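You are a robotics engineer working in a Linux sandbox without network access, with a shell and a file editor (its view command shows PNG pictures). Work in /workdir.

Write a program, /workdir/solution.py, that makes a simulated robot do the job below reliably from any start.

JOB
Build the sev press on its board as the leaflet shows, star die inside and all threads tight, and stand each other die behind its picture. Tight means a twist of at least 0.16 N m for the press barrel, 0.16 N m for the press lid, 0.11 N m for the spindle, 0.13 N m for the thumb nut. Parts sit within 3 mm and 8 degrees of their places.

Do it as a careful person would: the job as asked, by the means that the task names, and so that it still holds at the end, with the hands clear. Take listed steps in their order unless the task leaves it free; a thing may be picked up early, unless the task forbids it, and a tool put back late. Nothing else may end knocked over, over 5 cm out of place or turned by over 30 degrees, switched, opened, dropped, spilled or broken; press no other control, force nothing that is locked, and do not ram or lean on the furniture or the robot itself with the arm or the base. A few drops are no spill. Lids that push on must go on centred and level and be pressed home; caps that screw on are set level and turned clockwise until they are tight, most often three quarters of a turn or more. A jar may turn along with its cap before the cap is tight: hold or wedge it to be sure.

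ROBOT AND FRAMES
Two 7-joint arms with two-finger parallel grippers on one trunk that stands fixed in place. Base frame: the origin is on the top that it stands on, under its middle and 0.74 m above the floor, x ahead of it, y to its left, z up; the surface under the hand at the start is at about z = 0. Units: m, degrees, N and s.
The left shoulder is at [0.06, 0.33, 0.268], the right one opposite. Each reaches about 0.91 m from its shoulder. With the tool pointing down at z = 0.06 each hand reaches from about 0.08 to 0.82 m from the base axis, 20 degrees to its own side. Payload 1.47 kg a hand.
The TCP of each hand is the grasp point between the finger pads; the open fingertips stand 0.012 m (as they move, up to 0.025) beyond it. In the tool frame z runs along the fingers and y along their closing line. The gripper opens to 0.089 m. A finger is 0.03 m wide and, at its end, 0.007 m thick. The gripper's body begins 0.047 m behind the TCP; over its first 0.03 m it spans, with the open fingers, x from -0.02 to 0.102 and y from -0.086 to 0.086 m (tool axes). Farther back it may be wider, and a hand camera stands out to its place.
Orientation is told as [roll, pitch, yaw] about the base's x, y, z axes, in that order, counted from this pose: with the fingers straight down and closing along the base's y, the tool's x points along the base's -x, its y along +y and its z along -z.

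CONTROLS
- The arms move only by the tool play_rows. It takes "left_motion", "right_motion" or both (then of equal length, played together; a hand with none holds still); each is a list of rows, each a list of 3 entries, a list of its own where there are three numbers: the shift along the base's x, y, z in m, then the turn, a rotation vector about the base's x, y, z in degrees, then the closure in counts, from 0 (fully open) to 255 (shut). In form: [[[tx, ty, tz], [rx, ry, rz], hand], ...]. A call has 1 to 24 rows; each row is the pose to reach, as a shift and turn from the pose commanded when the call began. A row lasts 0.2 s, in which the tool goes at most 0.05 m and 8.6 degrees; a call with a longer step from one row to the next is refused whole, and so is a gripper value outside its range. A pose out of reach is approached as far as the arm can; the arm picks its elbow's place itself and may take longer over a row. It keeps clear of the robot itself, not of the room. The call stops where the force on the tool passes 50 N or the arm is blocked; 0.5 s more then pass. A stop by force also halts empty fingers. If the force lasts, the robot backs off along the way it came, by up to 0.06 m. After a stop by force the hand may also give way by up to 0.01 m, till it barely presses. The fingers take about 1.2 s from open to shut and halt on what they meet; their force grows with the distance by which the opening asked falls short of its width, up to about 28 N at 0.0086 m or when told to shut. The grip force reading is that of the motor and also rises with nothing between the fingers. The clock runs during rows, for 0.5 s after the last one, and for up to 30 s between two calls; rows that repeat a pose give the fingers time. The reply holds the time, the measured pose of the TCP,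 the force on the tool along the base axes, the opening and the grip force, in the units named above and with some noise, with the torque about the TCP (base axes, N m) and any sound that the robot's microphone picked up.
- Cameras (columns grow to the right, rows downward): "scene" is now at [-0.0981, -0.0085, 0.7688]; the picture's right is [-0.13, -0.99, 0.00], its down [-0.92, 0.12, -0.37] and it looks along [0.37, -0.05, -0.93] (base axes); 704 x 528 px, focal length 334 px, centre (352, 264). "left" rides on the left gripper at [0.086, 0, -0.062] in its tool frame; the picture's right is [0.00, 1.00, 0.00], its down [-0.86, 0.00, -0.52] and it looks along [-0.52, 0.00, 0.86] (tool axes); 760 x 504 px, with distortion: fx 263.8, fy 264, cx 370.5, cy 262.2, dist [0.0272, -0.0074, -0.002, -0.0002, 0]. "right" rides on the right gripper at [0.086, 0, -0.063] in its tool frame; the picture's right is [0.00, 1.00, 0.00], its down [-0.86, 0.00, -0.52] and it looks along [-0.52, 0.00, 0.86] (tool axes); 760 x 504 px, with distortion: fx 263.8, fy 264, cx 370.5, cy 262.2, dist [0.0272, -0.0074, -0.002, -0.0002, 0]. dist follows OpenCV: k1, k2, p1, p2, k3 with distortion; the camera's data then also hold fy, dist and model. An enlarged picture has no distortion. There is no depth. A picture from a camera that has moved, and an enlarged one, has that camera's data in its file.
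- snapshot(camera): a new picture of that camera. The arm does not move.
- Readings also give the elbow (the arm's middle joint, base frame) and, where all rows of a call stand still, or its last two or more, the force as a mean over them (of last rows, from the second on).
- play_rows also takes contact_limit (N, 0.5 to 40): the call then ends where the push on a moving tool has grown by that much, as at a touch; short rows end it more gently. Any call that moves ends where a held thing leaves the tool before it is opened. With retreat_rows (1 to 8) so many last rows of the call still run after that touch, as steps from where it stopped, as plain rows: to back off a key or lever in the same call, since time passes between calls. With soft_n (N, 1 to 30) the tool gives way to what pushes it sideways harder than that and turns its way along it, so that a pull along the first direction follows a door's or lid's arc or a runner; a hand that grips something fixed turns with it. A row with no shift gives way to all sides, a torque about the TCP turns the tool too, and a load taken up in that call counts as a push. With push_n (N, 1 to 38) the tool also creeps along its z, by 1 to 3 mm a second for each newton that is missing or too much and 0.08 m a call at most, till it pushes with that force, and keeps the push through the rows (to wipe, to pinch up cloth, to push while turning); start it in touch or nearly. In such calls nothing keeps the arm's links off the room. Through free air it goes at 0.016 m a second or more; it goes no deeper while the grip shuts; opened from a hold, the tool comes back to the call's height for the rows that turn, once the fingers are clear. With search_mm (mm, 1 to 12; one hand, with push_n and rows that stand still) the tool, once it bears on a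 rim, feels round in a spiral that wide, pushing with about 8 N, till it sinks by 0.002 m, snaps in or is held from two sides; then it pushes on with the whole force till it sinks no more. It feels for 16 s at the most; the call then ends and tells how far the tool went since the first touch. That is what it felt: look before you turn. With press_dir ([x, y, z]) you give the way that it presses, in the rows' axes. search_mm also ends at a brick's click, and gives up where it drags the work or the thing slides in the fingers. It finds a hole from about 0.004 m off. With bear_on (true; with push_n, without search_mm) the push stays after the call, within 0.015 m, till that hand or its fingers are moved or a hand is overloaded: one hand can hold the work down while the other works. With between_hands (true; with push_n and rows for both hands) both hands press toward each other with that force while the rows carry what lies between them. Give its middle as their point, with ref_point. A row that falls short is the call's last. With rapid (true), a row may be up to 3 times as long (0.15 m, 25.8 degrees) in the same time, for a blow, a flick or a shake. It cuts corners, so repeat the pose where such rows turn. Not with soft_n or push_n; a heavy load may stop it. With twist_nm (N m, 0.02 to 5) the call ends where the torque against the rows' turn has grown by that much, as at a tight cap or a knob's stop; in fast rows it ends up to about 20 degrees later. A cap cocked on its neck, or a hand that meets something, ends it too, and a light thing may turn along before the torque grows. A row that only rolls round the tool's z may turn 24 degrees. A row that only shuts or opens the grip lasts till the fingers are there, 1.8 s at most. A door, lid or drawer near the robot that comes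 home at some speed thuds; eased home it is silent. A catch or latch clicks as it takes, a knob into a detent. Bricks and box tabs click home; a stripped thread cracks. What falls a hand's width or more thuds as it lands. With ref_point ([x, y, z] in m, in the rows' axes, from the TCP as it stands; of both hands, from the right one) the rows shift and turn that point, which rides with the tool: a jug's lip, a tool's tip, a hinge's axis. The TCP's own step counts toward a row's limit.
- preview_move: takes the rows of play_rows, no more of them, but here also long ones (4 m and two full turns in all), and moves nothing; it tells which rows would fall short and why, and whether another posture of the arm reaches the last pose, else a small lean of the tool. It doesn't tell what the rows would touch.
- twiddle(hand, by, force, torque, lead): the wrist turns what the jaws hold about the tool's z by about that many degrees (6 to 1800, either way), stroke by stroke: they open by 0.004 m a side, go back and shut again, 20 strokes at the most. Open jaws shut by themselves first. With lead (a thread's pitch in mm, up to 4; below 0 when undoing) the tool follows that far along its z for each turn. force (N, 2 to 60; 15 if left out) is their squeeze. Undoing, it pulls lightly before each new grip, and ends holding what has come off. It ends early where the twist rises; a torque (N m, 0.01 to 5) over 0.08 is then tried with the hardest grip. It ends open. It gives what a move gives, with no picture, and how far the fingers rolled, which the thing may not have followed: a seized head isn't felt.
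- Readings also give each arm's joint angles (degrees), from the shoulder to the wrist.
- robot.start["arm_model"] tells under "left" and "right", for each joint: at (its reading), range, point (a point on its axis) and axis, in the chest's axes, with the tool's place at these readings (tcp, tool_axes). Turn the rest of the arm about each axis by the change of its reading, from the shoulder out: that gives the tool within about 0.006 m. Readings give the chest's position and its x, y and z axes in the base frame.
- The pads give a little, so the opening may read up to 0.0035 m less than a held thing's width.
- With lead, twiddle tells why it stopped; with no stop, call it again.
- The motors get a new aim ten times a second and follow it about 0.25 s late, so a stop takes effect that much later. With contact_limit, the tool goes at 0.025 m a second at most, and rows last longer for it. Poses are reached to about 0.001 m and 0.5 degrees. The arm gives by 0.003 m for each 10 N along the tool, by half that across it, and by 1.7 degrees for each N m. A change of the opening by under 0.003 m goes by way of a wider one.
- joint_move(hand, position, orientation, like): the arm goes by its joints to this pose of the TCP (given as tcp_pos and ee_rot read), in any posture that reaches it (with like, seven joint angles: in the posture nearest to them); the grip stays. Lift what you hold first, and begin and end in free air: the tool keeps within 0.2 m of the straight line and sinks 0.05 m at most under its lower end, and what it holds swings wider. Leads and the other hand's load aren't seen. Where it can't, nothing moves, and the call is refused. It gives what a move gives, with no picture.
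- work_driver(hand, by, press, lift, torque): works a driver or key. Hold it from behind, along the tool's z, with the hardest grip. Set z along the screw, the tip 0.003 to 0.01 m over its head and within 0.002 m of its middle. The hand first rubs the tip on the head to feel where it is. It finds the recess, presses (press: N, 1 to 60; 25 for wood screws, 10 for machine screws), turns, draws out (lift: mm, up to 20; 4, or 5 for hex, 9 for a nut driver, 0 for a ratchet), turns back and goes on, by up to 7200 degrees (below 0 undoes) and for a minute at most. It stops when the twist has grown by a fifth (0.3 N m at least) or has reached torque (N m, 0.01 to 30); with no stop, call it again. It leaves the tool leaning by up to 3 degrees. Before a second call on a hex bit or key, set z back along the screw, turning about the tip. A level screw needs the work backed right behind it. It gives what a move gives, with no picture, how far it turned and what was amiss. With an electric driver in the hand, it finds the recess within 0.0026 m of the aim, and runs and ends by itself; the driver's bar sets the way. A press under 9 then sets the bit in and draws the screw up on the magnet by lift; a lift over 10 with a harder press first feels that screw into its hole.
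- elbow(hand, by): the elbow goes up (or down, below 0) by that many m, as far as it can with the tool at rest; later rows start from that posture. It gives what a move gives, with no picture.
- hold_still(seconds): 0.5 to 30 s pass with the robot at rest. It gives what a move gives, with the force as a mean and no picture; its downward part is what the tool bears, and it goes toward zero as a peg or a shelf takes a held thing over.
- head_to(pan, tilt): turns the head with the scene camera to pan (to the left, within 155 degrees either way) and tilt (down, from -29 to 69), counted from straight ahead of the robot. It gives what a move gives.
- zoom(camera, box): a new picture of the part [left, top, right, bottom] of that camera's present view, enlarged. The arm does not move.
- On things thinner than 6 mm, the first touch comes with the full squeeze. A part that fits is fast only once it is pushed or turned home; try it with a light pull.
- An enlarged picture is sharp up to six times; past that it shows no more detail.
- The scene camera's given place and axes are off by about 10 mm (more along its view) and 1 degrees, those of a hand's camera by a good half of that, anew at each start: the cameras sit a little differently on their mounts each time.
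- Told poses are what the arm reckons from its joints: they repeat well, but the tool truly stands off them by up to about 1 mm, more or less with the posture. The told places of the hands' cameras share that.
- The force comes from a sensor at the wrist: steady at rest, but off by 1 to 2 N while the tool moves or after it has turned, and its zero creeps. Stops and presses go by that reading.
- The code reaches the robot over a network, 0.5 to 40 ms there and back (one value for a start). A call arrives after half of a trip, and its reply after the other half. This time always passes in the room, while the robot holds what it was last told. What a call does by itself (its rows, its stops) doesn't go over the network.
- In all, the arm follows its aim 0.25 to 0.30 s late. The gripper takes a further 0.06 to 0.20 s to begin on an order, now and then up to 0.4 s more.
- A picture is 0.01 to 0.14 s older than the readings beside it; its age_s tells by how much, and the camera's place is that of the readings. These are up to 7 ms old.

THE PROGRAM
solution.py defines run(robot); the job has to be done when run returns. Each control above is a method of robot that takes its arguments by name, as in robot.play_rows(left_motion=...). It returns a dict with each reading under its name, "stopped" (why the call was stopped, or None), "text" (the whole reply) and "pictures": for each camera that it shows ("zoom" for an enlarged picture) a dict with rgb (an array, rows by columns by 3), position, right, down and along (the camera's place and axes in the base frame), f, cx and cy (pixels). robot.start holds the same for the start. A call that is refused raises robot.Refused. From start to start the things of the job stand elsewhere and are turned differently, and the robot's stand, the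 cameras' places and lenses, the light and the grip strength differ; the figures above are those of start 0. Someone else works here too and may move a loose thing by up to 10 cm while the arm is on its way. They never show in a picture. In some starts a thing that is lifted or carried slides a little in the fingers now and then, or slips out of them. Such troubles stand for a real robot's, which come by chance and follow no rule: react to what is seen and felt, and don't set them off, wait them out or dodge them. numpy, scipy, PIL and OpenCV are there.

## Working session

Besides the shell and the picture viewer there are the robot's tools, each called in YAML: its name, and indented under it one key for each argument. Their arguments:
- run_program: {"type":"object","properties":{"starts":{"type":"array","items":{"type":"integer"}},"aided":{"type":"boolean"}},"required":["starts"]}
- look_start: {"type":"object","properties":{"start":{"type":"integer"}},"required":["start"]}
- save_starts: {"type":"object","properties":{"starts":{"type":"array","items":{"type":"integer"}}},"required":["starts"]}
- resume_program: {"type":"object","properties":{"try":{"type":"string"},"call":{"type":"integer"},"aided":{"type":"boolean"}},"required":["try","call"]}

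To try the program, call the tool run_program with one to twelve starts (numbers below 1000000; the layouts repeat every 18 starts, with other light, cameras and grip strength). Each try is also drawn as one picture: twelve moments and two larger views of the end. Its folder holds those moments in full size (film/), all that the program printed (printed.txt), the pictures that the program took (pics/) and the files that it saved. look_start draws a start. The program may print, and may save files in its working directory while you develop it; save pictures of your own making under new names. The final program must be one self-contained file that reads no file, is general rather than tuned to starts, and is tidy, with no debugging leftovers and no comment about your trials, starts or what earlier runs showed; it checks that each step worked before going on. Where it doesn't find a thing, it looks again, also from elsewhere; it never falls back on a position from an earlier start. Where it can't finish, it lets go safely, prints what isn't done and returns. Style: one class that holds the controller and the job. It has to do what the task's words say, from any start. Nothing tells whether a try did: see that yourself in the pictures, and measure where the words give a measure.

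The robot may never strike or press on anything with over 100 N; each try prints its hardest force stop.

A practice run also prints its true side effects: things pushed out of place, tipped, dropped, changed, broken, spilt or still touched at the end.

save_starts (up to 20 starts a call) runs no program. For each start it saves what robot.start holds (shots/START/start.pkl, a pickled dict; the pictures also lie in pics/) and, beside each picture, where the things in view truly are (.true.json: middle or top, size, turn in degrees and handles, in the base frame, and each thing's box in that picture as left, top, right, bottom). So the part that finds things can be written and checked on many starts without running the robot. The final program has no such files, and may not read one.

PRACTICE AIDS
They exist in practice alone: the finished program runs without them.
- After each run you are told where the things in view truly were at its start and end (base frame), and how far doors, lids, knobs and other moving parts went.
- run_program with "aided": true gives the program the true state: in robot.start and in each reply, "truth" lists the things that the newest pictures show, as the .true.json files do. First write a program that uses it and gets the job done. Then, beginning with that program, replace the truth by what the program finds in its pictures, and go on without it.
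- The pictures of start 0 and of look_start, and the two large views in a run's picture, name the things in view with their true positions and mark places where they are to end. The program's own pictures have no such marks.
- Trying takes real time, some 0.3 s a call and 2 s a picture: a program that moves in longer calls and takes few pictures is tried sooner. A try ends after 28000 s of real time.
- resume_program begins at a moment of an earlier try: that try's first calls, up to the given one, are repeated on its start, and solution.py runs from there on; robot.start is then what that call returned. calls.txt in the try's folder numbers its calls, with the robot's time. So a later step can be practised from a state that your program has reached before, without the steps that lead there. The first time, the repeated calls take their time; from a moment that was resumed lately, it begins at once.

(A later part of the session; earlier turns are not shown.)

```bash
cd /workdir && cat dev/reach.py dev/full.py dev/harness.py dev/build.sh dev/st.sh dev/sh.sh
```

```text
import sys; sys.path.insert(0,'/workdir/dev')
from harness import *
from layouts import layout
GROUPS={1:[0,1,2,4,7],2:[3,5,8,9],11:[6,10,11,12],12:[13,14,15,16,17]}
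class T(Dev):
    def locate(s,*a): return True
    def grips(s,*a): return True
    def travel(s,options,opening=None):
        options=[(h,shift(z=max(0,0.15-t[2,3])+(0.07 if 0 else 0))@t,then) for h,t,then in options]
        return Dev.travel(s,options,opening)
@guarded
def run(robot):
    s=T(robot);me=int(os.getcwd().split('start')[-1])
    for k in GROUPS[me]:
        s.things=layout(k);s.slots=dict(zip(SPARE_DIES,SLOTS));s.built=[]
        s.things['leaflet']=shift(x=min(0,0.62-s.things['leaflet'][0,3]))@s.things['leaflet']
        for n in ['coarse die','three hole die','fine die','ribbon die']+list(PRESS):
            if n not in s.things: s.things[n]=shift(0.45,-0.5,0.02)
            r=min(np.linalg.norm(from_shoulder(h,s.things[n][:3,3])) for h in HANDS)
            s.origin=s.things[n]
            if r<0.19 or s.things[n][0,3]<0.13:
                n0,t0=s.robot.n,s.readings['clock'];res=''
                try:
                    h,w=s.hover(n);res+=f'{h} lean{angle_between(-s.aim[h][:3,2],UP):.0f} q{np.round(s.angles(h)).astype(int).tolist()} calls {s.robot.n-n0}'
                    s.held[h]=n,w;s.things.pop(n);n0=s.robot.n
                    s.bring(h);res+=f' -> lean{angle_between(-s.aim[h][:3,2],UP):.0f} q{np.round(s.angles(h)).astype(int).tolist()} calls {s.robot.n-n0}'
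                    s.held.clear();s.park(h)
                except Exception as e: res+=' FAIL '+str(e);s.held.clear()
                log('RESULT',k,n,'r%.0f'%(r*1000),res,'%.0fs'%(s.readings['clock']-t0))
            s.things[n]=s.things[SEATS[n].mate]@s.seats(n)[0][0];s.built.append(n)
import sys; sys.path.insert(0,'/workdir/dev')
from harness import *
class Full(Dev):
    def tell_patterns(s,*a):
        r=Dev.tell_patterns(s,*a);log(np.round(s.scores,2).tolist());return r
    def prepare(s):
        Dev.prepare(s);s.report();s.checkpoint('prepared')
    def take(s,name):
        h=Dev.take(s,name);s.tr(name);return h
    def insert(s,hand,seat):
        n=s.held[hand][0];s.tr(n);Dev.insert(s,hand,seat);log('    height',round(s.height(hand,seat),1));s.tr(n)
    def fit(s,name):
        Dev.fit(s,name);s.tr(name,'board');s.checkpoint(name)
@guarded
def run(robot):
    s=Full(robot)
    try: s.build()
    except Exception:
        log(traceback.format_exc());s.checkpoint('failed')
        s.call('hold_still',seconds=1.5)
        for c in ('left','right','scene'): s.look(c)
        s.tr(*s.truth)
import sys,os,time,pickle,functools,traceback,glob
import numpy as np,cv2
import job
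from job import *
np.set_printoptions(precision=4,suppress=True,linewidth=200)
def ps(a):
    a=np.asarray(a);z=a[:3,2]
    return '(%.1f %.1f %.1f y%.1f t%.1f,%.1f)'%(*(a[:3,3]*1000),yaw_of(a),*np.degrees(np.arcsin(np.clip(z[:2],-1,1))))
def fmt(x):
    if isinstance(x,np.ndarray): return ps(x) if x.shape==(4,4) else (str(x) if x.size<8 else '..')
    if isinstance(x,dict): return 'v%s'%x.get('id') if 'rgb' in x else '{..}'
    if isinstance(x,(list,tuple)): return '['+' '.join(fmt(y) for y in x[:4])+(' +%d'%(len(x)-4) if len(x)>4 else '')+']'
    if isinstance(x,(float,np.floating)): return '%.4g'%x
    return str(x)
def rundir(r): return glob.glob('/workdir/runs/%03d_*'%r)[0] if isinstance(r,int) else '/workdir/runs/%03d_start%d'%tuple(r)
class Proxy:
    def __init__(s,r,n=0): s._r=r;s.n=n;s.h='left';s.start=r.start;s.Refused=r.Refused
    def __getattr__(s,k):
        def f(**kw):
            s.n+=1
            try: r=getattr(s._r,k)(**kw)
            except s.Refused as e: log(f'  #{s.n} {k} REFUSED {e}');raise
            if k in('zoom','snapshot'): return r
            if k=='preview_move':
                if 'every row' not in r['text']: log(f'  #{s.n} preview',r['text'])
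                return r
            h=kw.get('hand') or ('left' if 'left_motion' in kw else 'right' if 'right_motion' in kw else getattr(s,'h','left'));s.h=h
            o={a:b for a,b in kw.items() if not a.endswith('_motion') and a not in('hand','like','position','orientation')}
            m=kw.get(h+'_motion');extra=[l for l in r['text'].split('\n') if not l.startswith(('clock','left_','right_','chest','head pan','left joints allow','right joints allow'))]
            log(f"  #{s.n} t{r['clock']} {k[:5]} {h[0]}{len(m) if m else ''} {o or ''} p{np.round(np.array(r[h+'_tcp_pos'])*1000,1).tolist()} r{r[h+'_ee_rot']} F{r.get(h+'_mean force',r[h+'_contact_force'])} Tz{r[h+'_ft_torque'][2]} w{r[h+'_grip_width']*1000:.1f}/{r[h+'_gripper_force']} q{[round(x) for x in r[h+'_joint angles']]}",*extra)
            return r
        return f
OUT=None;T0=time.time()
def log(*a): print(*a,file=OUT,flush=True)
QUIET={'call','arm_model','tool','angles','opening','solids','play','move','lift','grip','hand_skin','clearance','follow','in_reach','route','homes','occluders','look','park','go_home','rise','look_at','ranked','locate','grips','place','riders','grasps','headroom','seats','over','height','twist','steer','views_of','travel','parking','overhand'}
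STATE=['aim','closure','lens','mount','head','correction','things','held','slot','built','arms']
class Dev(SevPress):
    def __init__(s,robot,resume=None):
        global OUT;OUT=open('out.txt','w');os.makedirs('v',exist_ok=True);s.nv=0;s.depth=0
        if resume is None: SevPress.__init__(s,Proxy(robot))
        else:
            s.__dict__.update(pickle.load(open(rundir(resume[0])+'/cp_%d.pkl'%resume[1],'rb')));s.robot=Proxy(robot,resume[1])
        s.truth={t['name']:t for t in robot.start.get('truth',[])}
    def checkpoint(s,tag=''):
        d={k:v for k,v in s.__dict__.items() if k not in('robot','depth')};d['readings']={k:v for k,v in s.readings.items() if k!='pictures'}
        pickle.dump(d,open('cp_%d.pkl'%s.robot.n,'wb'));log('CHECKPOINT',s.robot.n,tag,'real %.0f'%(time.time()-T0))
    def look(s,*a,**k):
        v=SevPress.look(s,*a,**k);s.nv+=1;v['id']=s.robot.n
        for t in s.readings.get('truth',[]) or []: s.truth[t['name']]=t
        d={k:x for k,x in v.items() if k!='rgb'};d.update(things=dict(s.things),held=dict(s.held),truth=dict(s.truth))
        pickle.dump(d,open('v/%d.pkl'%v['id'],'wb'))
        return v
    def tr(s,*names):
        for n in names:
            t=s.truth.get({'board':'press board'}.get(n,n))
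            at=s.things.get(n)
            for h,(m,w) in s.held.items():
                if m==n: at=s.tool(h)@w
            log('    TRUTH',n,ps(at) if at is not None else None,t and {k:v for k,v in t.items() if k not in('name','size','box','boxes')})
    def report(s):
        for n,at in s.things.items():
            t=s.truth.get({'board':'press board','leaflet':'sev press leaflet'}.get(n,n))
            log('   ',n,ps(at),(t['centre'],t['yaw'],t['tilt'],t['foot_top_z']) if t else '')
def wrapm(name,f):
    @functools.wraps(f)
    def g(s,*a,**k):
        n0=s.robot.n;leaf=name in('measure','search','adjust')
        if not leaf: log(' '*s.depth+'>',name,*[fmt(x) for x in a],*[f'{p}={fmt(x)}' for p,x in k.items()])
        s.depth+=1
        try: r=f(s,*a,**k)
        finally: s.depth-=1
        if leaf: log(' '*s.depth+'=',name,*[fmt(x) for x in a[:3]],'->',fmt(r))
        elif r is not None: log(' '*s.depth+'<',name,fmt(r))
        return r
    return g
for name,f in list(vars(SevPress).items()):
    if callable(f) and not isinstance(f,staticmethod) and not name.startswith('_') and name not in QUIET: setattr(Dev,name,wrapm(name,f))
_detect=job.detect
def detect_logged(view,shape,*a):
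    r=_detect(view,shape,*a)
    if r and OUT and r[0]>0.4: log('      detect',fmt(view),[n for n,m in MODELS.items() if m is shape][0],fmt(r))
    return r
job.detect=detect_logged
def guarded(f):
    def g(robot):
        try: f(robot)
        except Exception: log(traceback.format_exc());print(traceback.format_exc()[-600:])
        log('real %.0f'%(time.time()-T0))
    return g
def loadview(run,i):
    d=rundir(run);v=pickle.load(open(f'{d}/v/{i}.pkl','rb'))
    ids=sorted(int(os.path.basename(p)[:-4]) for p in glob.glob(d+'/v/*.pkl'));pics=sorted(glob.glob(d+'/pics/*_zoom.png'),key=lambda p:int(os.path.basename(p).split('_')[0]))
    v['rgb']=cv2.imread(pics[ids.index(i)-len(ids)])[...,::-1].copy();return v
#!/bin/bash
cat /workdir/src/*.py > /workdir/dev/job.py
#!/bin/bash
for d in /workdir/runs/$(printf %03d $1)_*; do echo "== $(basename $d) $(grep 'CHECKPOINT\|^[A-Za-z]*Error\|^real' $d/out.txt | sed 's/CHECKPOINT//; s/ real [0-9]*$//; s/press //; s/ die//' | tr '\n' ';')"; done
#!/bin/bash
# short log
sed 's/ q\[[^]]*\]//; s/.foot_top_z.://; s/.centre.://; s/.tilt.:/t/; s/.yaw.:/y/; s/play_ //; s/ -> \[/ /; s/measure \(v[0-9]* [a-z ]*\) ([^)]*)/\1/; s/stopped in row/STOP/; s/, /,/g; s/-0\.0\b/0/g; s/\b0\.0\b/0/g' "$@" | grep -v ' travel\|> check_hold\|> steer\|> place\|< steer' | cut -c1-${W:-170}
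```

run_program:
  starts: [1,2,11,12]
  aided: true

```text
start 1: the program ran to its end; ended at 259 s after 164 calls; force stops 0; side effects: none; picture: runs/021_start1/film.png
truly, at the start (base frame, m): press board middle [0.297, 0.061, 0.012], turned -95.0 degrees; die ring middle [0.325, 0.349, 0.01], turned -50.0 degrees; fine die middle [0.346, -0.154, 0.029], turned -101.0 degrees; coarse die middle [0.228, -0.131, 0.029], turned -101.0 degrees; ribbon die middle [0.405, -0.165, 0.029], turned -101.0 degrees; three hole die middle [0.287, -0.142, 0.029], turned -101.0 degrees; star die middle [0.289, -0.321, 0.026], turned -67.0 degrees; piston middle [0.301, 0.254, 0.037], turned -69.0 degrees; cross handle middle [0.462, 0.169, 0.008], turned 51.0 degrees; press barrel middle [0.143, 0.224, 0.048], turned -127.0 degrees; press lid middle [0.29, 0.523, 0.014], turned -83.0 degrees; spindle middle [0.362, -0.29, 0.062], turned -67.0 degrees; thumb nut middle [0.507, 0.418, 0.01], turned -147.0 degrees; die holder middle [0.316, -0.148, 0.009], turned -101.0 degrees; parts holder middle [0.326, -0.305, 0.02], turned -67.0 degrees; sev press leaflet middle [0.641, 0.106, 0.133], turned -93.0 degrees
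truly, at the end (base frame, m): press board middle [0.297, 0.061, 0.012], turned -95.0 degrees; die ring middle [0.325, 0.349, 0.01], turned -50.0 degrees; fine die middle [0.346, -0.154, 0.029], turned -101.0 degrees; coarse die middle [0.228, -0.131, 0.029], turned -101.0 degrees; ribbon die middle [0.405, -0.165, 0.029], turned -101.0 degrees; three hole die middle [0.287, -0.142, 0.029], turned -101.0 degrees; star die middle [0.289, -0.321, 0.026], turned -67.0 degrees; piston middle [0.301, 0.254, 0.037], turned -69.0 degrees; cross handle middle [0.462, 0.169, 0.008], turned 51.0 degrees; press barrel middle [0.143, 0.224, 0.048], turned -127.0 degrees; press lid middle [0.29, 0.523, 0.014], turned -83.0 degrees; spindle middle [0.362, -0.29, 0.062], turned -67.0 degrees; thumb nut middle [0.507, 0.418, 0.01], turned -147.0 degrees; parts holder middle [0.326, -0.305, 0.02], turned -67.0 degrees

start 2: the program ran to its end; ended at 188 s after 99 calls; force stops 0; side effects: none; picture: runs/021_start2/film.png
truly, at the start (base frame, m): press board middle [0.311, 0.012, 0.012], turned -112.0 degrees; die ring middle [0.298, 0.338, 0.01], turned -17.0 degrees; fine die middle [0.34, -0.215, 0.029], turned -66.0 degrees; coarse die middle [0.231, -0.264, 0.029], turned -66.0 degrees; ribbon die middle [0.395, -0.19, 0.029], turned -66.0 degrees; three hole die middle [0.286, -0.24, 0.029], turned -66.0 degrees; star die middle [0.26, -0.363, 0.026], turned -94.0 degrees; piston middle [0.147, 0.216, 0.037], turned 174.0 degrees; cross handle middle [0.324, 0.195, 0.008], turned 3.0 degrees; press barrel middle [0.487, 0.343, 0.048], turned 177.0 degrees; press lid middle [0.497, 0.04, 0.014], turned 83.0 degrees; spindle middle [0.34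, -0.368, 0.062], turned -94.0 degrees; thumb nut middle [0.257, 0.253, 0.01], turned 160.0 degrees; die holder middle [0.313, -0.227, 0.009], turned -66.0 degrees; parts holder middle [0.3, -0.366, 0.02], turned -94.0 degrees; sev press leaflet middle [0.658, 0.003, 0.133], turned -94.0 degrees
truly, at the end (base frame, m): press board middle [0.311, 0.012, 0.012], turned -112.0 degrees; die ring middle [0.298, 0.338, 0.01], turned -17.0 degrees; fine die middle [0.34, -0.215, 0.029], turned -66.0 degrees; coarse die middle [0.231, -0.264, 0.029], turned -66.0 degrees; ribbon die middle [0.395, -0.19, 0.029], turned -66.0 degrees; three hole die middle [0.286, -0.24, 0.029], turned -66.0 degrees; star die middle [0.26, -0.363, 0.026], turned -94.0 degrees; piston middle [0.147, 0.216, 0.037], turned 174.0 degrees; cross handle middle [0.324, 0.195, 0.008], turned 3.0 degrees; press barrel middle [0.487, 0.343, 0.048], turned 177.0 degrees; press lid middle [0.497, 0.04, 0.014], turned 83.0 degrees; spindle middle [0.34, -0.368, 0.062], turned -94.0 degrees; thumb nut middle [0.257, 0.253, 0.01], turned 160.0 degrees; parts holder middle [0.3, -0.366, 0.02], turned -94.0 degrees; die holder middle [0.313, -0.227, 0.009], turned -66.0 degrees

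start 11: the program ran to its end; ended at 305 s after 199 calls; force stops 0; side effects: none; picture: runs/021_start11/film.png
truly, at the start (base frame, m): press board middle [0.31, 0.077, 0.012], turned -94.0 degrees; die ring middle [0.279, 0.51, 0.01], turned 166.0 degrees; fine die middle [0.333, -0.156, 0.029], turned -87.0 degrees; coarse die middle [0.213, -0.162, 0.029], turned -87.0 degrees; ribbon die middle [0.393, -0.153, 0.029], turned -87.0 degrees; three hole die middle [0.273, -0.159, 0.029], turned -87.0 degrees; star die middle [0.227, -0.274, 0.026], turned -116.0 degrees; piston middle [0.365, 0.413, 0.037], turned 32.0 degrees; cross handle middle [0.493, -0.021, 0.008], turned 82.0 degrees; press barrel middle [0.367, 0.282, 0.048], turned 159.0 degrees; press lid middle [0.498, 0.377, 0.014], turned 92.0 degrees; spindle middle [0.298, -0.31, 0.062], turned -116.0 degrees; thumb nut middle [0.268, 0.256, 0.01], turned 127.0 degrees; die holder middle [0.303, -0.158, 0.009], turned -87.0 degrees; sev press leaflet middle [0.66, 0.105, 0.133], turned -88.0 degrees; parts holder middle [0.263, -0.292, 0.02], turned -116.0 degrees
truly, at the end (base frame, m): press board middle [0.31, 0.077, 0.012], turned -94.0 degrees; die ring middle [0.279, 0.51, 0.01], turned 166.0 degrees; fine die middle [0.333, -0.156, 0.029], turned -87.0 degrees; coarse die middle [0.213, -0.162, 0.029], turned -87.0 degrees; ribbon die middle [0.393, -0.153, 0.029], turned -87.0 degrees; three hole die middle [0.273, -0.159, 0.029], turned -87.0 degrees; star die middle [0.227, -0.274, 0.026], turned -116.0 degrees; piston middle [0.365, 0.413, 0.037], turned 32.0 degrees; cross handle middle [0.493, -0.021, 0.008], turned 82.0 degrees; press barrel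 middle [0.367, 0.282, 0.048], turned 159.0 degrees; press lid middle [0.498, 0.377, 0.014], turned 92.0 degrees; spindle middle [0.298, -0.31, 0.062], turned -116.0 degrees; thumb nut middle [0.268, 0.256, 0.01], turned 127.0 degrees; parts holder middle [0.263, -0.292, 0.02], turned -116.0 degrees

start 12: the program ran to its end; ended at 193 s after 131 calls; force stops 0; side effects: none; picture: runs/021_start12/film.png
truly, at the start (base frame, m): press board middle [0.339, -0.027, 0.012], turned -89.0 degrees; die ring middle [0.188, -0.083, 0.01], turned -88.0 degrees; fine die middle [0.432, -0.258, 0.029], turned -89.0 degrees; coarse die middle [0.312, -0.259, 0.029], turned -89.0 degrees; ribbon die middle [0.492, -0.258, 0.029], turned -89.0 degrees; three hole die middle [0.372, -0.259, 0.029], turned -89.0 degrees; star die middle [0.328, -0.359, 0.026], turned -105.0 degrees; piston middle [0.485, -0.097, 0.037], turned -37.0 degrees; cross handle middle [0.391, 0.195, 0.008], turned -112.0 degrees; press barrel middle [0.483, 0.143, 0.048], turned -7.0 degrees; press lid middle [0.159, 0.197, 0.014], turned 123.0 degrees; spindle middle [0.406, -0.38, 0.062], turned -105.0 degrees; thumb nut middle [0.273, 0.392, 0.01], turned -100.0 degrees; die holder middle [0.402, -0.259, 0.009], turned -89.0 degrees; parts holder middle [0.367, -0.37, 0.02], turned -105.0 degrees; sev press leaflet middle [0.658, -0.026, 0.133], turned -93.0 degrees
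truly, at the end (base frame, m): press board middle [0.339, -0.027, 0.012], turned -89.0 degrees; die ring middle [0.188, -0.083, 0.01], turned -88.0 degrees; fine die middle [0.432, -0.258, 0.029], turned -89.0 degrees; coarse die middle [0.312, -0.259, 0.029], turned -89.0 degrees; ribbon die middle [0.492, -0.258, 0.029], turned -89.0 degrees; three hole die middle [0.372, -0.259, 0.029], turned -89.0 degrees; star die middle [0.328, -0.359, 0.026], turned -105.0 degrees; piston middle [0.485, -0.097, 0.037], turned -37.0 degrees; cross handle middle [0.391, 0.195, 0.008], turned -112.0 degrees; press barrel middle [0.483, 0.143, 0.048], turned -7.0 degrees; press lid middle [0.159, 0.197, 0.014], turned 123.0 degrees; spindle middle [0.406, -0.38, 0.062], turned -105.0 degrees; thumb nut middle [0.273, 0.392, 0.01], turned -100.0 degrees; parts holder middle [0.367, -0.37, 0.02], turned -105.0 degrees; die holder middle [0.402, -0.259, 0.009], turned -89.0 degrees
```

```bash
cd /workdir && cat src/a_geometry.py src/b_models.py
```

```text
"""Builds the sev press on its board, as its leaflet shows, with two arms.

Every thing of the job has a small model (edges, solids, colours). The models are found in the
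pictures by colour and then fitted to the edges. The cameras are calibrated on the board. Each part
is measured where it stands, again in the fingers, and once more where it was put.

Poses are 4 x 4 matrices in the base frame, in metres; the models are written in millimetres.
"""
import collections
import itertools

import cv2
import numpy as np
from scipy.optimize import least_squares, linear_sum_assignment
from scipy.spatial.transform import Rotation

MM = 0.001
UP = np.array([0.0, 0.0, 1.0])


# ---------------------------------------------------------------- poses

def pose(place=(0, 0, 0), axes=np.eye(3)):
    result = np.eye(4)
    result[:3, :3], result[:3, 3] = axes, place
    return result


def shift(x=0.0, y=0.0, z=0.0):
    return pose((x, y, z))


def turn(axis, degrees):
    return pose(axes=Rotation.from_euler(axis, degrees, degrees=True).as_matrix())


def inverse(a):
    return pose(-a[:3, :3].T @ a[:3, 3], a[:3, :3].T)


def carry(a, points):
    return points @ a[:3, :3].T + a[:3, 3]


def nudged(a, step):
    """The pose shifted by step[:3] and turned about its own origin by step[3:] (radians)."""
    return pose(a[:3, 3] + step[:3], Rotation.from_rotvec(step[3:]).as_matrix() @ a[:3, :3])


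def step_between(a, b):
    """The step that nudges pose a to pose b."""
    return np.r_[b[:3, 3] - a[:3, 3], Rotation.from_matrix(b[:3, :3] @ a[:3, :3].T).as_rotvec()]


def wrap(degrees, period=360):
    return (degrees + period / 2) % period - period / 2


def yaw_of(a):
    return np.degrees(np.arctan2(a[1, 0], a[0, 0]))


def angle_between(a, b):
    return np.degrees(np.arccos(np.clip(a @ b, -1, 1)))


def pointing_down(place, yaw):
    """The tool's pose with its fingers straight down."""
    return pose(place) @ turn("z", yaw) @ turn("y", 180)


def tool_yaw(a):
    return wrap(yaw_of(a) + 180)


# ---------------------------------------------------------------- models
# An edge is an array of samples (point, tangent). A solid is (pose, half sizes, bore), a box where
# the bore is None and else a cylinder or tube about its z.

def circle(radius, z, x=0.0, y=0.0, count=40):
    a = (np.arange(count) + 0.5) * 2 * np.pi / count
    return np.c_[(x + radius * np.cos(a)) * MM, (y + radius * np.sin(a)) * MM, np.full(count, z * MM),
                 -np.sin(a), np.cos(a), np.zeros(count)]


def line(a, b, count):
    a, b = np.array(a, float) * MM, np.array(b, float) * MM
    along = (np.arange(count)[:, None] + 1.0) / (count + 1)
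    return np.c_[a + along * (b - a), np.tile((b - a) / np.linalg.norm(b - a), (count, 1))]


def polygon(corners, z, spacing):
    corners = [np.r_[c, z] for c in corners]
    return np.vstack([line(a, b, max(1, round(np.linalg.norm(b - a) / spacing)))
                      for a, b in zip(corners, corners[1:] + corners[:1])])


def rectangle(length, width, z, spacing, x=0.0, y=0.0):
    signs = ((-1, -1), (1, -1), (1, 1), (-1, 1))
    return polygon([(x + i * length / 2, y + j * width / 2) for i, j in signs], z, spacing)


def around(radius, count, first=0.0):
    return [(radius * np.cos(a), radius * np.sin(a)) for a in np.radians(first + np.arange(count) * 360 / count)]


def hexagon(across, z, x=0.0):
    return polygon([(x + i, j) for i, j in around(across / np.sqrt(3), 6)], z, 5)


def moved(a, edges):
    return np.c_[carry(a, edges[:, :3]), edges[:, 3:] @ a[:3, :3].T]


def box(x, y, z):
    """A box between these bounds."""
    bounds = np.array([x, y, z], float) * MM
    return pose(bounds.mean(1)), np.abs(bounds[:, 1] - bounds[:, 0]) / 2, None


def tube(radius, z, bore=0.0, x=0.0, y=0.0):
    return (shift(x * MM, y * MM, (z[0] + z[1]) / 2 * MM),
            np.array([radius, radius, (z[1] - z[0]) / 2]) * MM, bore * MM)


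def model(edges, solids, paint=(), limbs=(), period=0):
    """paint: (colour, samples) to find it by; limbs: (radius, from z, to z) of its round walls;
    period: the turn about z after which it looks the same, 0 if it is round."""
    skin = np.vstack([skin_of(solid) for solid in solids])
    middle = (skin.min(0) + skin.max(0)) / 2
    return dict(edges=np.vstack(edges), solids=solids, limbs=limbs, period=period, skin=skin, middle=middle,
                paint=[(colour, np.vstack(samples)[:, :3]) for colour, samples in paint],
                radius=np.linalg.norm(skin - middle, axis=1).max())


def skin_of(solid, spacing=0.012):
    """Points spread over a solid's outside."""
    at, half, bore = solid
    grid = [np.linspace(-h, h, 2 + int(2 * h / spacing)) for h in half]
    if bore is None:
        points = np.array(list(itertools.product(*grid)))
        points = points[(np.abs(points) > half - 1e-9).any(1)]
    else:
        points = np.array([(x, y, z) for x, y in around(half[0], 12) for z in grid[2]])
    return carry(at, points)


def distance(solids, points):
    """How far points are outside the nearest of these solids; below 0 within one."""
    nearest = np.full(points.shape[:-1], np.inf)
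    for at, half, bore in solids:
        local = (points - at[:3, 3]) @ at[:3, :3]
        if bore is None:
            out = np.abs(local) - half
        else:
            r = np.hypot(local[..., 0], local[..., 1])
            out = np.stack([np.maximum(r - half[0], bore - r if bore else -1), np.abs(local[..., 2]) - half[2]], -1)
        nearest = np.minimum(nearest, np.linalg.norm(np.maximum(out, 0), axis=-1) + np.minimum(out.max(-1), 0))
    return nearest


def placed(at, solids):
    return [(at @ a, half, bore) for a, half, bore in solids]


def holes(radius, middles, z, count):
    return np.vstack([circle(radius, z, x, y, count) for x, y in middles])


def die_pattern(name, z):
    """The outlines of a die's holes on its face at z; y is up when it stands."""
    if name == "three hole die":
        return holes(4.5, around(11, 3, 90), z, 16)
    if name == "coarse die":
        return holes(3, [(0, 0)] + around(13, 6), z, 10)
    if name == "fine die":
        return holes(1.1, [(0, 0)] + around(6, 6) + around(11.5, 12) + around(17, 18), z, 4)
    if name == "ribbon die":
        return np.vstack([rectangle(30, 2.4, z, 2.5, y=y) for y in (-7, 7)])
    return polygon([c for pair in zip(around(9, 6), around(4, 6, 30)) for c in pair], z, 2.5)


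def die_model(pattern=()):
    return model([circle(25.4, -1.5, count=56), circle(25.4, 1.5, count=56), *pattern], [tube(25.4, (-1.5, 1.5))],
                 paint=[("warm", [circle(20, 0, count=12)]), ("table", [circle(33, 0, count=12)])],
                 period=60 if pattern else 0)


def leaflet_model():
    lean = shift(y=-0.0965) @ turn("x", 63)
    margins = [line((-200, 4, 0), (200, 4, 0), 14)] + [line((x, 0, 0), (x, 280, 0), 6) for x in (-204, 204)]
    beside = [line((-200, -112, 0), (200, -112, 0), 14)] + [line((x, -100, 0), (x, -70, 40), 4) for x in (-226, 226)]
    behind = [box((-210, 210), (-90 + z / 2, 96), (0, z)) for z in range(30, 266, 45)]
    return model([moved(lean, rectangle(420, 297, 0, 12, y=148.5))],
                 placed(lean, [box((-210, 210), (0, 297), (-4, 0))]) + behind,
                 paint=[("grey", [moved(lean, m) for m in margins]), ("table", beside)], period=360)


SPARE_DIES = ("fine die", "coarse die", "ribbon die", "three hole die")
PICTURES = [(x, y) for y in (14.9, -42.1) for x in (25, 92)]
SLOTS = [(x, y + 25.1) for x, y in PICTURES]
POCKET = -65
STANDING = turn("x", 90)

MODELS = {
    "board": model(
        [rectangle(260, 130, 24, 8), hexagon(60.1, 24, POCKET), holes(17.2, PICTURES, 24, 24)]
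        + [rectangle(45.5, 3.9, 24, 5, x, y) for x, y in SLOTS],
        [box((-130, 130), (-65, 65), (0, 16)), box((-130, -100), (-65, 65), (16, 24)), box((-30, 130), (-65, 65), (16, 24)),
         box((-100, -30), (30, 65), (16, 24)), box((-100, -30), (-65, -30), (16, 24))],
        paint=[("warm", [rectangle(236, 106, 24, 35)]), ("bright", [holes(9, PICTURES, 24, 4)]),
               ("table", [rectangle(300, 170, 15, 45)])], period=360),
    "leaflet": leaflet_model(),
    "die holder": model(
        [rectangle(70, 220, 18, 6)], [box((-35, 35), (-110, 110), (0, 18))],
        paint=[("warm", [rectangle(54, 204, 18, 25)]), ("table", [rectangle(104, 254, 12, 30)])], period=180),
    "parts holder": model(
        [rectangle(80, 150, 12, 5), circle(12, 40, y=40, count=16)],
        [box((-40, 40), (-75, 75), (0, 12)), tube(12, (12, 40), y=40), tube(15, (12, 24), y=-40)],
        paint=[("warm", [rectangle(64, 134, 12, 20)]), ("brass", [circle(17, 26, y=-40, count=8)]),
               ("table", [rectangle(110, 180, 8, 25)])], period=360),
    "cross handle": model(
        [rectangle(52.2, 22.2, 11.8, 3), rectangle(8.9, 8.9, 11.8, 1.5)]
        + [line((-26, y, 3.8), (26, y, 3.8), 10) for y in (-11.1, 11.1)]
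        + [rectangle(35, 21, z, 6, x) for x in (-44, 44) for z in (0.6, 15.4)],
        [box((-26, 26), (-11, 11), (4, 11.7)), box((-61.5, -26.5), (-10.5, 10.5), (0.6, 15.4)),
         box((26.5, 61.5), (-10.5, 10.5), (0.6, 15.4))],
        paint=[("red", [rectangle(24, 8, 12, 12, x) for x in (-44, 44)]), ("brass", [rectangle(40, 14, 11, 14)]),
               ("table", [rectangle(144, 46, 8, 20)])], period=180),
    "press barrel": model(
        [circle(22.8, 93.6, count=56), circle(25, 95, count=40), circle(25.8, 1, count=40)],
        [tube(25.7, (1, 93.6), 22.9)], limbs=[(25.9, 14, 82)],
        paint=[("warm", [circle(24, 94, count=12)]), ("warm", [line((0, 0, 0), (0, 0, 70), 6)]),
               ("table", [circle(38, 90, count=16), circle(38, 5, count=16)])]),
    "die ring": model(
        [hexagon(59, 20), hexagon(59, 0), circle(27.5, 20), circle(21, 3)],
        [tube(29.5, (0, 20), 27.3), tube(29.5, (0, 3), 21)],
        paint=[("warm", [circle(28.5, 18, count=12)]), ("table", [circle(6, 8, count=4)]),
               ("table", [circle(46, 10, count=16)])], period=60),
    "press lid": model(
        [circle(30, 15.7, count=56), circle(30, 0), circle(12.2, 27.8, count=20), circle(6.8, 27.8, count=16),
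         circle(5.3, 26, count=20)],
        [tube(30, (0, 15.7)), tube(12.2, (15.7, 26), 5.3), tube(12.2, (26, 27.8), 6.8)], limbs=[(30, 2, 14)],
        paint=[("warm", [circle(24, 14, count=12), circle(14, 16, count=8)]), ("brass", [circle(20, 16, count=8)]),
               ("table", [circle(42, 9, count=16)])]),
    "piston": model(
        [circle(22.1, 7.8, count=56), circle(22.1, 0, count=24), circle(6, 73, count=16), circle(7, 71.9, count=16)],
        [tube(22.1, (0, 7.8)), tube(7, (7.8, 71.9))], limbs=[(7, 12, 68)],
        paint=[("grey", [circle(15, 8, count=12)]), ("table", [circle(32, 5, count=16)])]),
    "thumb nut": model(
        [circle(12.5, 15.6), circle(8, 19.6, count=24), circle(12.5, 0)],
        [tube(12.5, (0, 15.6)), tube(8, (15.6, 19.6))], limbs=[(12.5, 2, 14)],
        paint=[("brass", [circle(5, 18, count=6)]), ("table", [circle(26, 10, count=16)])]),
    "spindle": model(
        [circle(10.6, 82), circle(10.6, 70), circle(2.2, 100, count=12), circle(2.6, 0, count=16), circle(4.8, 22, count=12)],
        [tube(2.6, (0, 1.4)), tube(3.9, (1.4, 22)), tube(4.8, (22, 70)), tube(10.6, (70, 82)), box((-4, 4), (-4, 4), (82, 88)),
         tube(2.9, (88, 99))], limbs=[(10.7, 71, 81), (4.85, 24, 68), (3.9, 3, 20), (2.9, 90, 99)],
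        paint=[("grey", [circle(6, 80, count=6)]), ("table", [circle(20, 78, count=12)])]),
    "star die": die_model([die_pattern("star die", 1.5)]),
    **{name: die_model() for name in SPARE_DIES},
}
SQUARE = model([rectangle(8, 8, 82, 1), rectangle(8, 8, 88, 1), rectangle(6.2, 6.2, 89, 1.5)]
               + [line((x, y, 82), (x, y, 88), 6) for x, y in around(5.6, 4, 45)], MODELS["spindle"]["solids"][3:], period=90)


def finger_tip(opening):
    """How far the fingertips stand beyond the TCP: they swing on links 55 mm long."""
    return np.sqrt(0.055 ** 2 - (opening / 2 - 0.009) ** 2) - 0.030


def hand_solids(opening):
    """The gripper and its camera in the tool's frame."""
    tip, y = finger_tip(opening) / MM, opening / 2 / MM
    solids = [box((-20, 20), (-62 - y * 0.54, 62 + y * 0.54), (-77, -42)), box((-42, 42), (-60, 60), (-170, -60))]
    for side in (-1, 1):
        solids += [box((-15, 15), (side * y, side * (y + 7)), (tip - 18, tip)),
                   box((-15, 15), (side * y, side * (y + 13)), (tip - 42, tip - 18)),
                   box((-18, 18), (side * y, side * (y + 22)), (tip - 56, tip - 42)),
                   box((-18, 18), (side * y, side * (y + 38)), (tip - 72, tip - 56))]
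    return solids


CAMERA_SOLID = box((40, 102), (-25, 25), (-110, -47))
```

```bash
cd /workdir && cat src/c_vision.py src/d_arm.py
```

```text
# ---------------------------------------------------------------- pictures
# A view is a dict: rgb, camera (its pose: right, down, along), f and centre, and what is worked
# out from the picture when it is first needed.

def told_camera(picture):
    axes = np.array([picture["right"], picture["down"], picture["along"]]).T
    return pose(picture["position"], Rotation.from_matrix(axes).as_matrix())


def pixels(view, seen):
    """The pixels of points that are given in the camera's frame."""
    return seen[..., :2] / np.maximum(seen[..., 2:], 1e-3) * view["f"] + view["centre"]


def project(view, points):
    return pixels(view, carry(inverse(view["camera"]), points))


def inside(view, at, margin=3):
    height, width = view["rgb"].shape[:2]
    return (at[..., 0] > margin) & (at[..., 0] < width - margin) & (at[..., 1] > margin) & (at[..., 1] < height - margin)


def pixel_size(view, point):
    return max(carry(inverse(view["camera"]), point)[2], 0.02) / view["f"]


def sample(image, at):
    at = np.clip(at, -9, 9999).astype(np.float32)
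    return np.concatenate([cv2.remap(image, part[..., 0], part[..., 1], cv2.INTER_LINEAR)
                           for part in np.array_split(at, 1 + len(at) // 30000)])


def smooth(view):
    if "smooth" not in view:
        view["smooth"] = cv2.GaussianBlur(16 * np.sqrt(view["rgb"].astype(np.float32)), (0, 0), 0.9)
    return view["smooth"]


def edge_field(view, blur):
    """Two channels that tell, by doubled angles, how clear an edge is at each pixel and how it runs."""
    if "field" not in view:
        gx, gy = (cv2.Sobel(smooth(view), cv2.CV_32F, *order) / 8 for order in ((1, 0), (0, 1)))
        xx, yy, xy = (gx * gx).sum(2), (gy * gy).sum(2), (gx * gy).sum(2)
        view["field"] = np.dstack([xx - yy, 2 * xy]) / (xx + yy + 9)[..., None]
    return cv2.GaussianBlur(view["field"], (0, 0), blur)


def colours(view):
    """For each colour, how well each pixel matches it, judged against the table's own colour."""
    if "colours" not in view:
        log = np.log(cv2.GaussianBlur(view["rgb"].astype(np.float32), (0, 0), 0.8) + 8)
        tones = np.dstack([log[..., 0] - log[..., 2], log[..., 1] - log[..., 2], log.mean(2)])
        spots = project(view, np.array([(x, y, 0) for x in np.arange(0, 0.62, 0.01) for y in np.arange(-0.6, 0.6, 0.01)]))
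        spots = spots[inside(view, spots)]
        table = sample(tones, spots[None])[0] if len(spots) > 50 else tones[::9, ::9].reshape(-1, 3)
        tones -= np.median(table[table[:, 0] <= np.percentile(table[:, 0], 10) + 0.15], axis=0)
        warmth, yellow, light = np.moveaxis(tones, 2, 0)

        def ramp(value, nought, one):
            return np.clip((value - nought) / (one - nought), 0, 1).astype(np.float32)

        warm, share = ramp(warmth, 0.45, 0.7), yellow / np.maximum(warmth, 0.3)
        view["colours"] = dict(
            table=ramp(np.abs(warmth), 0.28, 0.16), warm=warm, brass=warm * ramp(share, 0.52, 0.6),
            red=ramp(warmth, 0.45, 0.6) * ramp(share, 0.42, 0.33), bright=ramp(light, 0.1, 0.4) * ramp(warmth, 0.25, 0.4),
            grey=ramp(warmth, 0.17, 0.28) * ramp(warmth, 0.75, 0.55) * ramp(light, -0.3, 0))
    return view["colours"]


def outline(shape, at, eye):
    """A model's edges at this pose, with the lines where its round walls turn away from the eye."""
    edges = [shape["edges"]]
    x, y, _ = carry(inverse(at), eye) / MM
    for radius, low, high in shape["limbs"]:
        if np.hypot(x, y) > 1.2 * radius:
            for side in (-1, 1):
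                a = np.arctan2(y, x) + side * np.arccos(radius / np.hypot(x, y))
                foot = radius * np.cos(a), radius * np.sin(a)
                edges.append(line((*foot, low), (*foot, high), 3 + round((high - low) / 6)))
    return moved(at, np.vstack(edges))


def in_sight(view, points, own, others):
    """Which points are in the picture and hidden neither by their own solids nor by others."""
    rays = view["camera"][:3, 3] - points
    lengths = np.linalg.norm(rays, axis=1)
    steps = np.geomspace(0.001, min(0.35, max(lengths.min() - 0.03, 0.01)), 48)
    along = points[:, None] + (rays / lengths[:, None])[:, None] * steps[:, None]
    middle = along.mean(0)
    spread = np.linalg.norm(along - middle, axis=2).max(0)
    others = [solid for solid in others if (distance([solid], middle) < spread + 0.003).any()]
    return (inside(view, project(view, points)) & (distance(own, along) > -0.3 * MM).all(1)
            & (distance(others, along) > np.minimum(0.05 * steps, 1.5 * MM) - 0.5 * MM).all(1))


def visible_edges(view, shape, at, others):
    """The edge samples that the view shows, in the model's own frame."""
    edges = outline(shape, at, view["camera"][:3, 3])
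    return moved(inverse(at), edges[in_sight(view, edges[:, :3], placed(at, shape["solids"]), others)])


def normals(view, edges):
    along = project(view, edges[:, :3] + 1e-4 * edges[:, 3:]) - project(view, edges[:, :3])
    along /= np.linalg.norm(along, axis=1)[:, None] + 1e-12
    return np.c_[along[:, 1], -along[:, 0]]


def edge_score(view, edges, offsets, field):
    """How well these edges lie on the picture's edges, for each of the offsets."""
    x, y = normals(view, edges).T
    seen = carry(inverse(view["camera"]), edges[:, :3]) + (offsets @ view["camera"][:3, :3])[:, None]
    found = sample(field, pixels(view, seen))
    return (found[..., 0] * (x * x - y * y) + found[..., 1] * 2 * x * y).mean(1)


def paint_score(view, shape, at, offsets):
    """How well a model's colours match the picture, for each of the offsets."""
    score = np.ones(len(offsets))
    for colour, points in shape["paint"]:
        seen = carry(inverse(view["camera"]) @ at, points) + (offsets @ view["camera"][:3, :3])[:, None]
        score *= sample(colours(view)[colour], pixels(view, seen)).mean(1)
    return score


def square_grid(reach, step):
    ticks = np.arange(-int(reach / step), int(reach / step) + 1) * step
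    return np.array([(x, y, 0) for x in ticks for y in ticks])


def search_edges(view, edges, at, reach, swing, plane=np.eye(3)):
    """The pose, within reach along the plane and within swing degrees about its normal, that fits best."""
    size = pixel_size(view, carry(at, edges[:, :3].mean(0)))
    arm = np.linalg.norm(np.cross(edges[:, :3] @ at[:3, :3].T, plane[:, 2]), axis=1).max()
    edges = edges[::1 + len(edges) // 160]
    while True:
        step = max(reach / 12, 1.5 * size)
        angle = np.degrees(1.5 * step / arm)
        offsets, field, trials = square_grid(reach, step) @ plane.T, edge_field(view, step / size / 2), []
        for k in range(-int(swing / angle), int(swing / angle) + 1):
            turned = nudged(at, np.r_[0, 0, 0, plane[:, 2] * np.radians(k * angle)])
            scores = edge_score(view, moved(turned, edges), offsets, field)
            trials.append((scores.max(), pose(offsets[scores.argmax()]) @ turned))
        at = max(trials, key=lambda trial: trial[0])[1]
        if step <= 3 * size:
            return at
        reach, swing = 2.5 * step, min(swing, 1.5 * angle)


def match_edges(view, edges, reach):
    """For each sample the gap in pixels to the picture's edge (nan if none), and how it changes
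    as the sample shifts."""
    at, across = project(view, edges[:, :3]), normals(view, edges)
    along = np.c_[-across[:, 1], across[:, 0]]
    steps = np.arange(-reach - 1.5, reach + 1.6, 0.5)
    profile = sum(sample(smooth(view), (at + k * along)[:, None] + across[:, None] * steps[:, None]) for k in (-1.5, 0, 1.5))
    slope = np.linalg.norm(profile[:, 2:] - profile[:, :-2], axis=2) / 3
    before, peak, after, steps = slope[:, :-2], slope[:, 1:-1], slope[:, 2:], steps[2:-2]
    merit = np.sqrt(peak) * np.exp(-0.5 * (steps / reach) ** 2) * ((peak >= before) & (peak >= after) & (peak > 2.5))
    best = np.arange(len(at)), merit.argmax(1)
    gap = steps[best[1]] + 0.25 * (before - after)[best] / np.minimum((before - 2 * peak + after)[best], -1e-6)
    seen = carry(inverse(view["camera"]), edges[:, :3])
    change = np.c_[across, -(across * seen[:, :2]).sum(1) / seen[:, 2]] * view["f"] / seen[:, 2:]
    return np.where(merit[best] > 0, gap, np.nan), change @ view["camera"][:3, :3].T


def edge_equations(view, edges, about, reach):
    """Weighted normal equations for the step about a point that brings the edges onto the picture's."""
    gap, change = match_edges(view, edges, reach)
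    found, gap = ~np.isnan(gap), np.nan_to_num(gap)
    rows = np.c_[change, np.cross(edges[:, :3] - about, change)]
    weights = found / (1 + (gap / (0.3 * reach)) ** 2) ** 2 * min(1, 60 / len(edges)) / (0.25 * reach) ** 2
    return rows.T * weights @ rows, rows.T * weights @ gap


def tolerance(view, point):
    """How many pixels an edge may be off its model and still count."""
    return max(1.2, 0.3 * MM / pixel_size(view, point))


def agreement(view, edges):
    """The share of these edges that the picture bears out."""
    if not len(edges):
        return 0.0
    near = tolerance(view, edges[:, :3].mean(0))
    return np.mean(np.abs(np.nan_to_num(match_edges(view, edges, 1.6 * near)[0], nan=99)) < near)


def fit_edges(view, edges, at, prior, slack):
    """Refines a pose; slack tells how far it may stray from the prior (a 6 x 6 covariance).
    Gives the pose and its agreement with the picture."""
    near = tolerance(view, carry(at, edges[:, :3].mean(0)))
    stiffness = np.linalg.inv(slack)
    for reach in np.array([4, 4, 3, 3, 2, 2, 1.6, 1.6]) * near:
        matrix, vector = edge_equations(view, moved(at, edges), at[:3, 3], reach)
        at = nudged(at, np.linalg.solve(matrix + stiffness, vector + stiffness @ step_between(at, prior)))
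    return at, agreement(view, moved(at, edges))


def slack_of(millimetres, degrees, axes=np.eye(3)):
    """A covariance from the likely errors along and about these axes."""
    both = np.kron(np.eye(2), axes)
    return both @ np.diag(np.r_[np.array(millimetres) * MM, np.radians(degrees)] ** 2) @ both.T


def candidates(view, shape, rests, spots, count):
    """The poses on these spots where a model's colours match best, for each way it may rest."""
    spots = spots[inside(view, project(view, spots + shape["middle"][2] * UP))]
    found = []
    for rest, period in rests if len(spots) else ():
        angle = max(np.degrees(0.008 / shape["radius"]), 3)
        for yaw in np.arange(0, period, angle) if period else [0]:
            at = turn("z", yaw) @ rest
            scores = paint_score(view, shape, at, spots)
            found += [(scores[i], pose(spots[i]) @ at) for i in np.argsort(-scores)[:60] if scores[i] > 0.12]
    best = []
    for score, at in sorted(found, key=lambda item: -item[0]):
        if len(best) < count and all(np.linalg.norm(at[:3, 3] - other[:3, 3]) > 0.4 * shape["radius"] for other in best):
            best.append(at)
    return best


def detect(view, shape, rests, spots, others, depth_error):
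    """The best match of a model in a view, as (merit, pose), or None."""
    best = None
    for guess in candidates(view, shape, rests, spots, 4):
        edges = visible_edges(view, shape, guess, others)
        if len(edges) < 0.25 * len(shape["edges"]) or distance(others, carry(guess, shape["middle"])) < 0:
            continue
        at = search_edges(view, edges, guess, 0.012, np.degrees(0.016 / shape["radius"]))
        at, share = fit_edges(view, edges, at, at, slack_of((5, 5, depth_error), (0.3, 0.3, 5)))
        eye = view["camera"][:3, 3]
        merit = share * paint_score(view, shape, at, np.zeros((1, 3)))[0] ** 0.5
        at[:3, 3] = eye + (at[:3, 3] - eye) * (eye[2] - guess[2, 3]) / (eye[2] - at[2, 3])
        if best is None or merit > best[0]:
            best = merit, at
    return best


# ---------------------------------------------------------------- the arms

def spin(axis, radians):
    cross = np.array([[0, -axis[2], axis[1]], [axis[2], 0, -axis[0]], [-axis[1], axis[0], 0]])
    return np.eye(3) + np.sin(radians) * cross + (1 - np.cos(radians)) * cross @ cross


def arm_chain(arm, angles):
    """The tool's pose, and the joints' points and axes, at these joint angles."""
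    a, points, axes = arm["chest"], [], []
    for point, axis, angle in zip(arm["point"], arm["axis"], np.radians(angles - arm["at"])):
        points.append(carry(a, point))
        axes.append(a[:3, :3] @ axis)
        turned = spin(axis, angle)
        a = a @ pose(point - turned @ point, turned)
    return a @ arm["tool"], np.array(points), np.array(axes)


def arm_solve(arm, target, angles, wrist=None):
    """Joint angles near the given ones for this tool pose, with joint 5 near wrist if that is
    given; None if there are none. The joints' ranges aren't heeded."""
    angles = np.array(angles, float)
    for _ in range(60):
        tool, points, axes = arm_chain(arm, angles)
        miss = step_between(tool, target) * [1, 1, 1, 0.3, 0.3, 0.3]
        jacobian = np.r_[np.cross(axes, tool[:3, 3] - points).T, 0.3 * axes.T]
        if wrist is not None:
            jacobian = np.r_[jacobian, [[0, 0, 0.002, 0, 0, 0, 0], [0, 0, 0, 0, 0.006, 0, 0]]]
            miss = np.r_[miss, np.radians([-0.002 * angles[2], 0.006 * (wrist - angles[4])])]
        step = np.degrees(np.linalg.solve(jacobian.T @ jacobian + 2e-5 * np.eye(7), jacobian.T @ miss))
        angles += step * min(1, 20 / (np.abs(step).max() + 1e-9))
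        if np.abs(step).max() < 0.1:
            break
    return angles if np.linalg.norm(miss[:6]) < 0.002 else None


def joint_room(arm, angles):
    """How many degrees each joint is from the end of its range."""
    return np.minimum(angles - arm["range"][:, 0], arm["range"][:, 1] - angles)


def segment_points(a, b, count):
    return a + np.linspace(0, 1, count)[:, None] * (b - a)


def between(a, b, length, degrees):
    """Evenly spaced poses from a (left out) to b."""
    step = step_between(a, b)
    count = max(1, int(np.ceil(max(np.linalg.norm(step[:3]) / length, np.degrees(np.linalg.norm(step[3:])) / degrees) - 1e-6)))
    return [nudged(a, step * (i + 1) / count) for i in range(count)]


def along(start, waypoints, length, degrees):
    legs = [(a, b) for a, b in zip([start] + waypoints, waypoints) if not np.allclose(a, b)]
    return [p for a, b in legs for p in between(a, b, length, degrees)] or [start]


def as_rows(start, poses, closure):
    steps = [step_between(start, p) for p in poses]
    return [[s[:3].tolist(), np.degrees(s[3:]).tolist(), closure] for s in steps]
```

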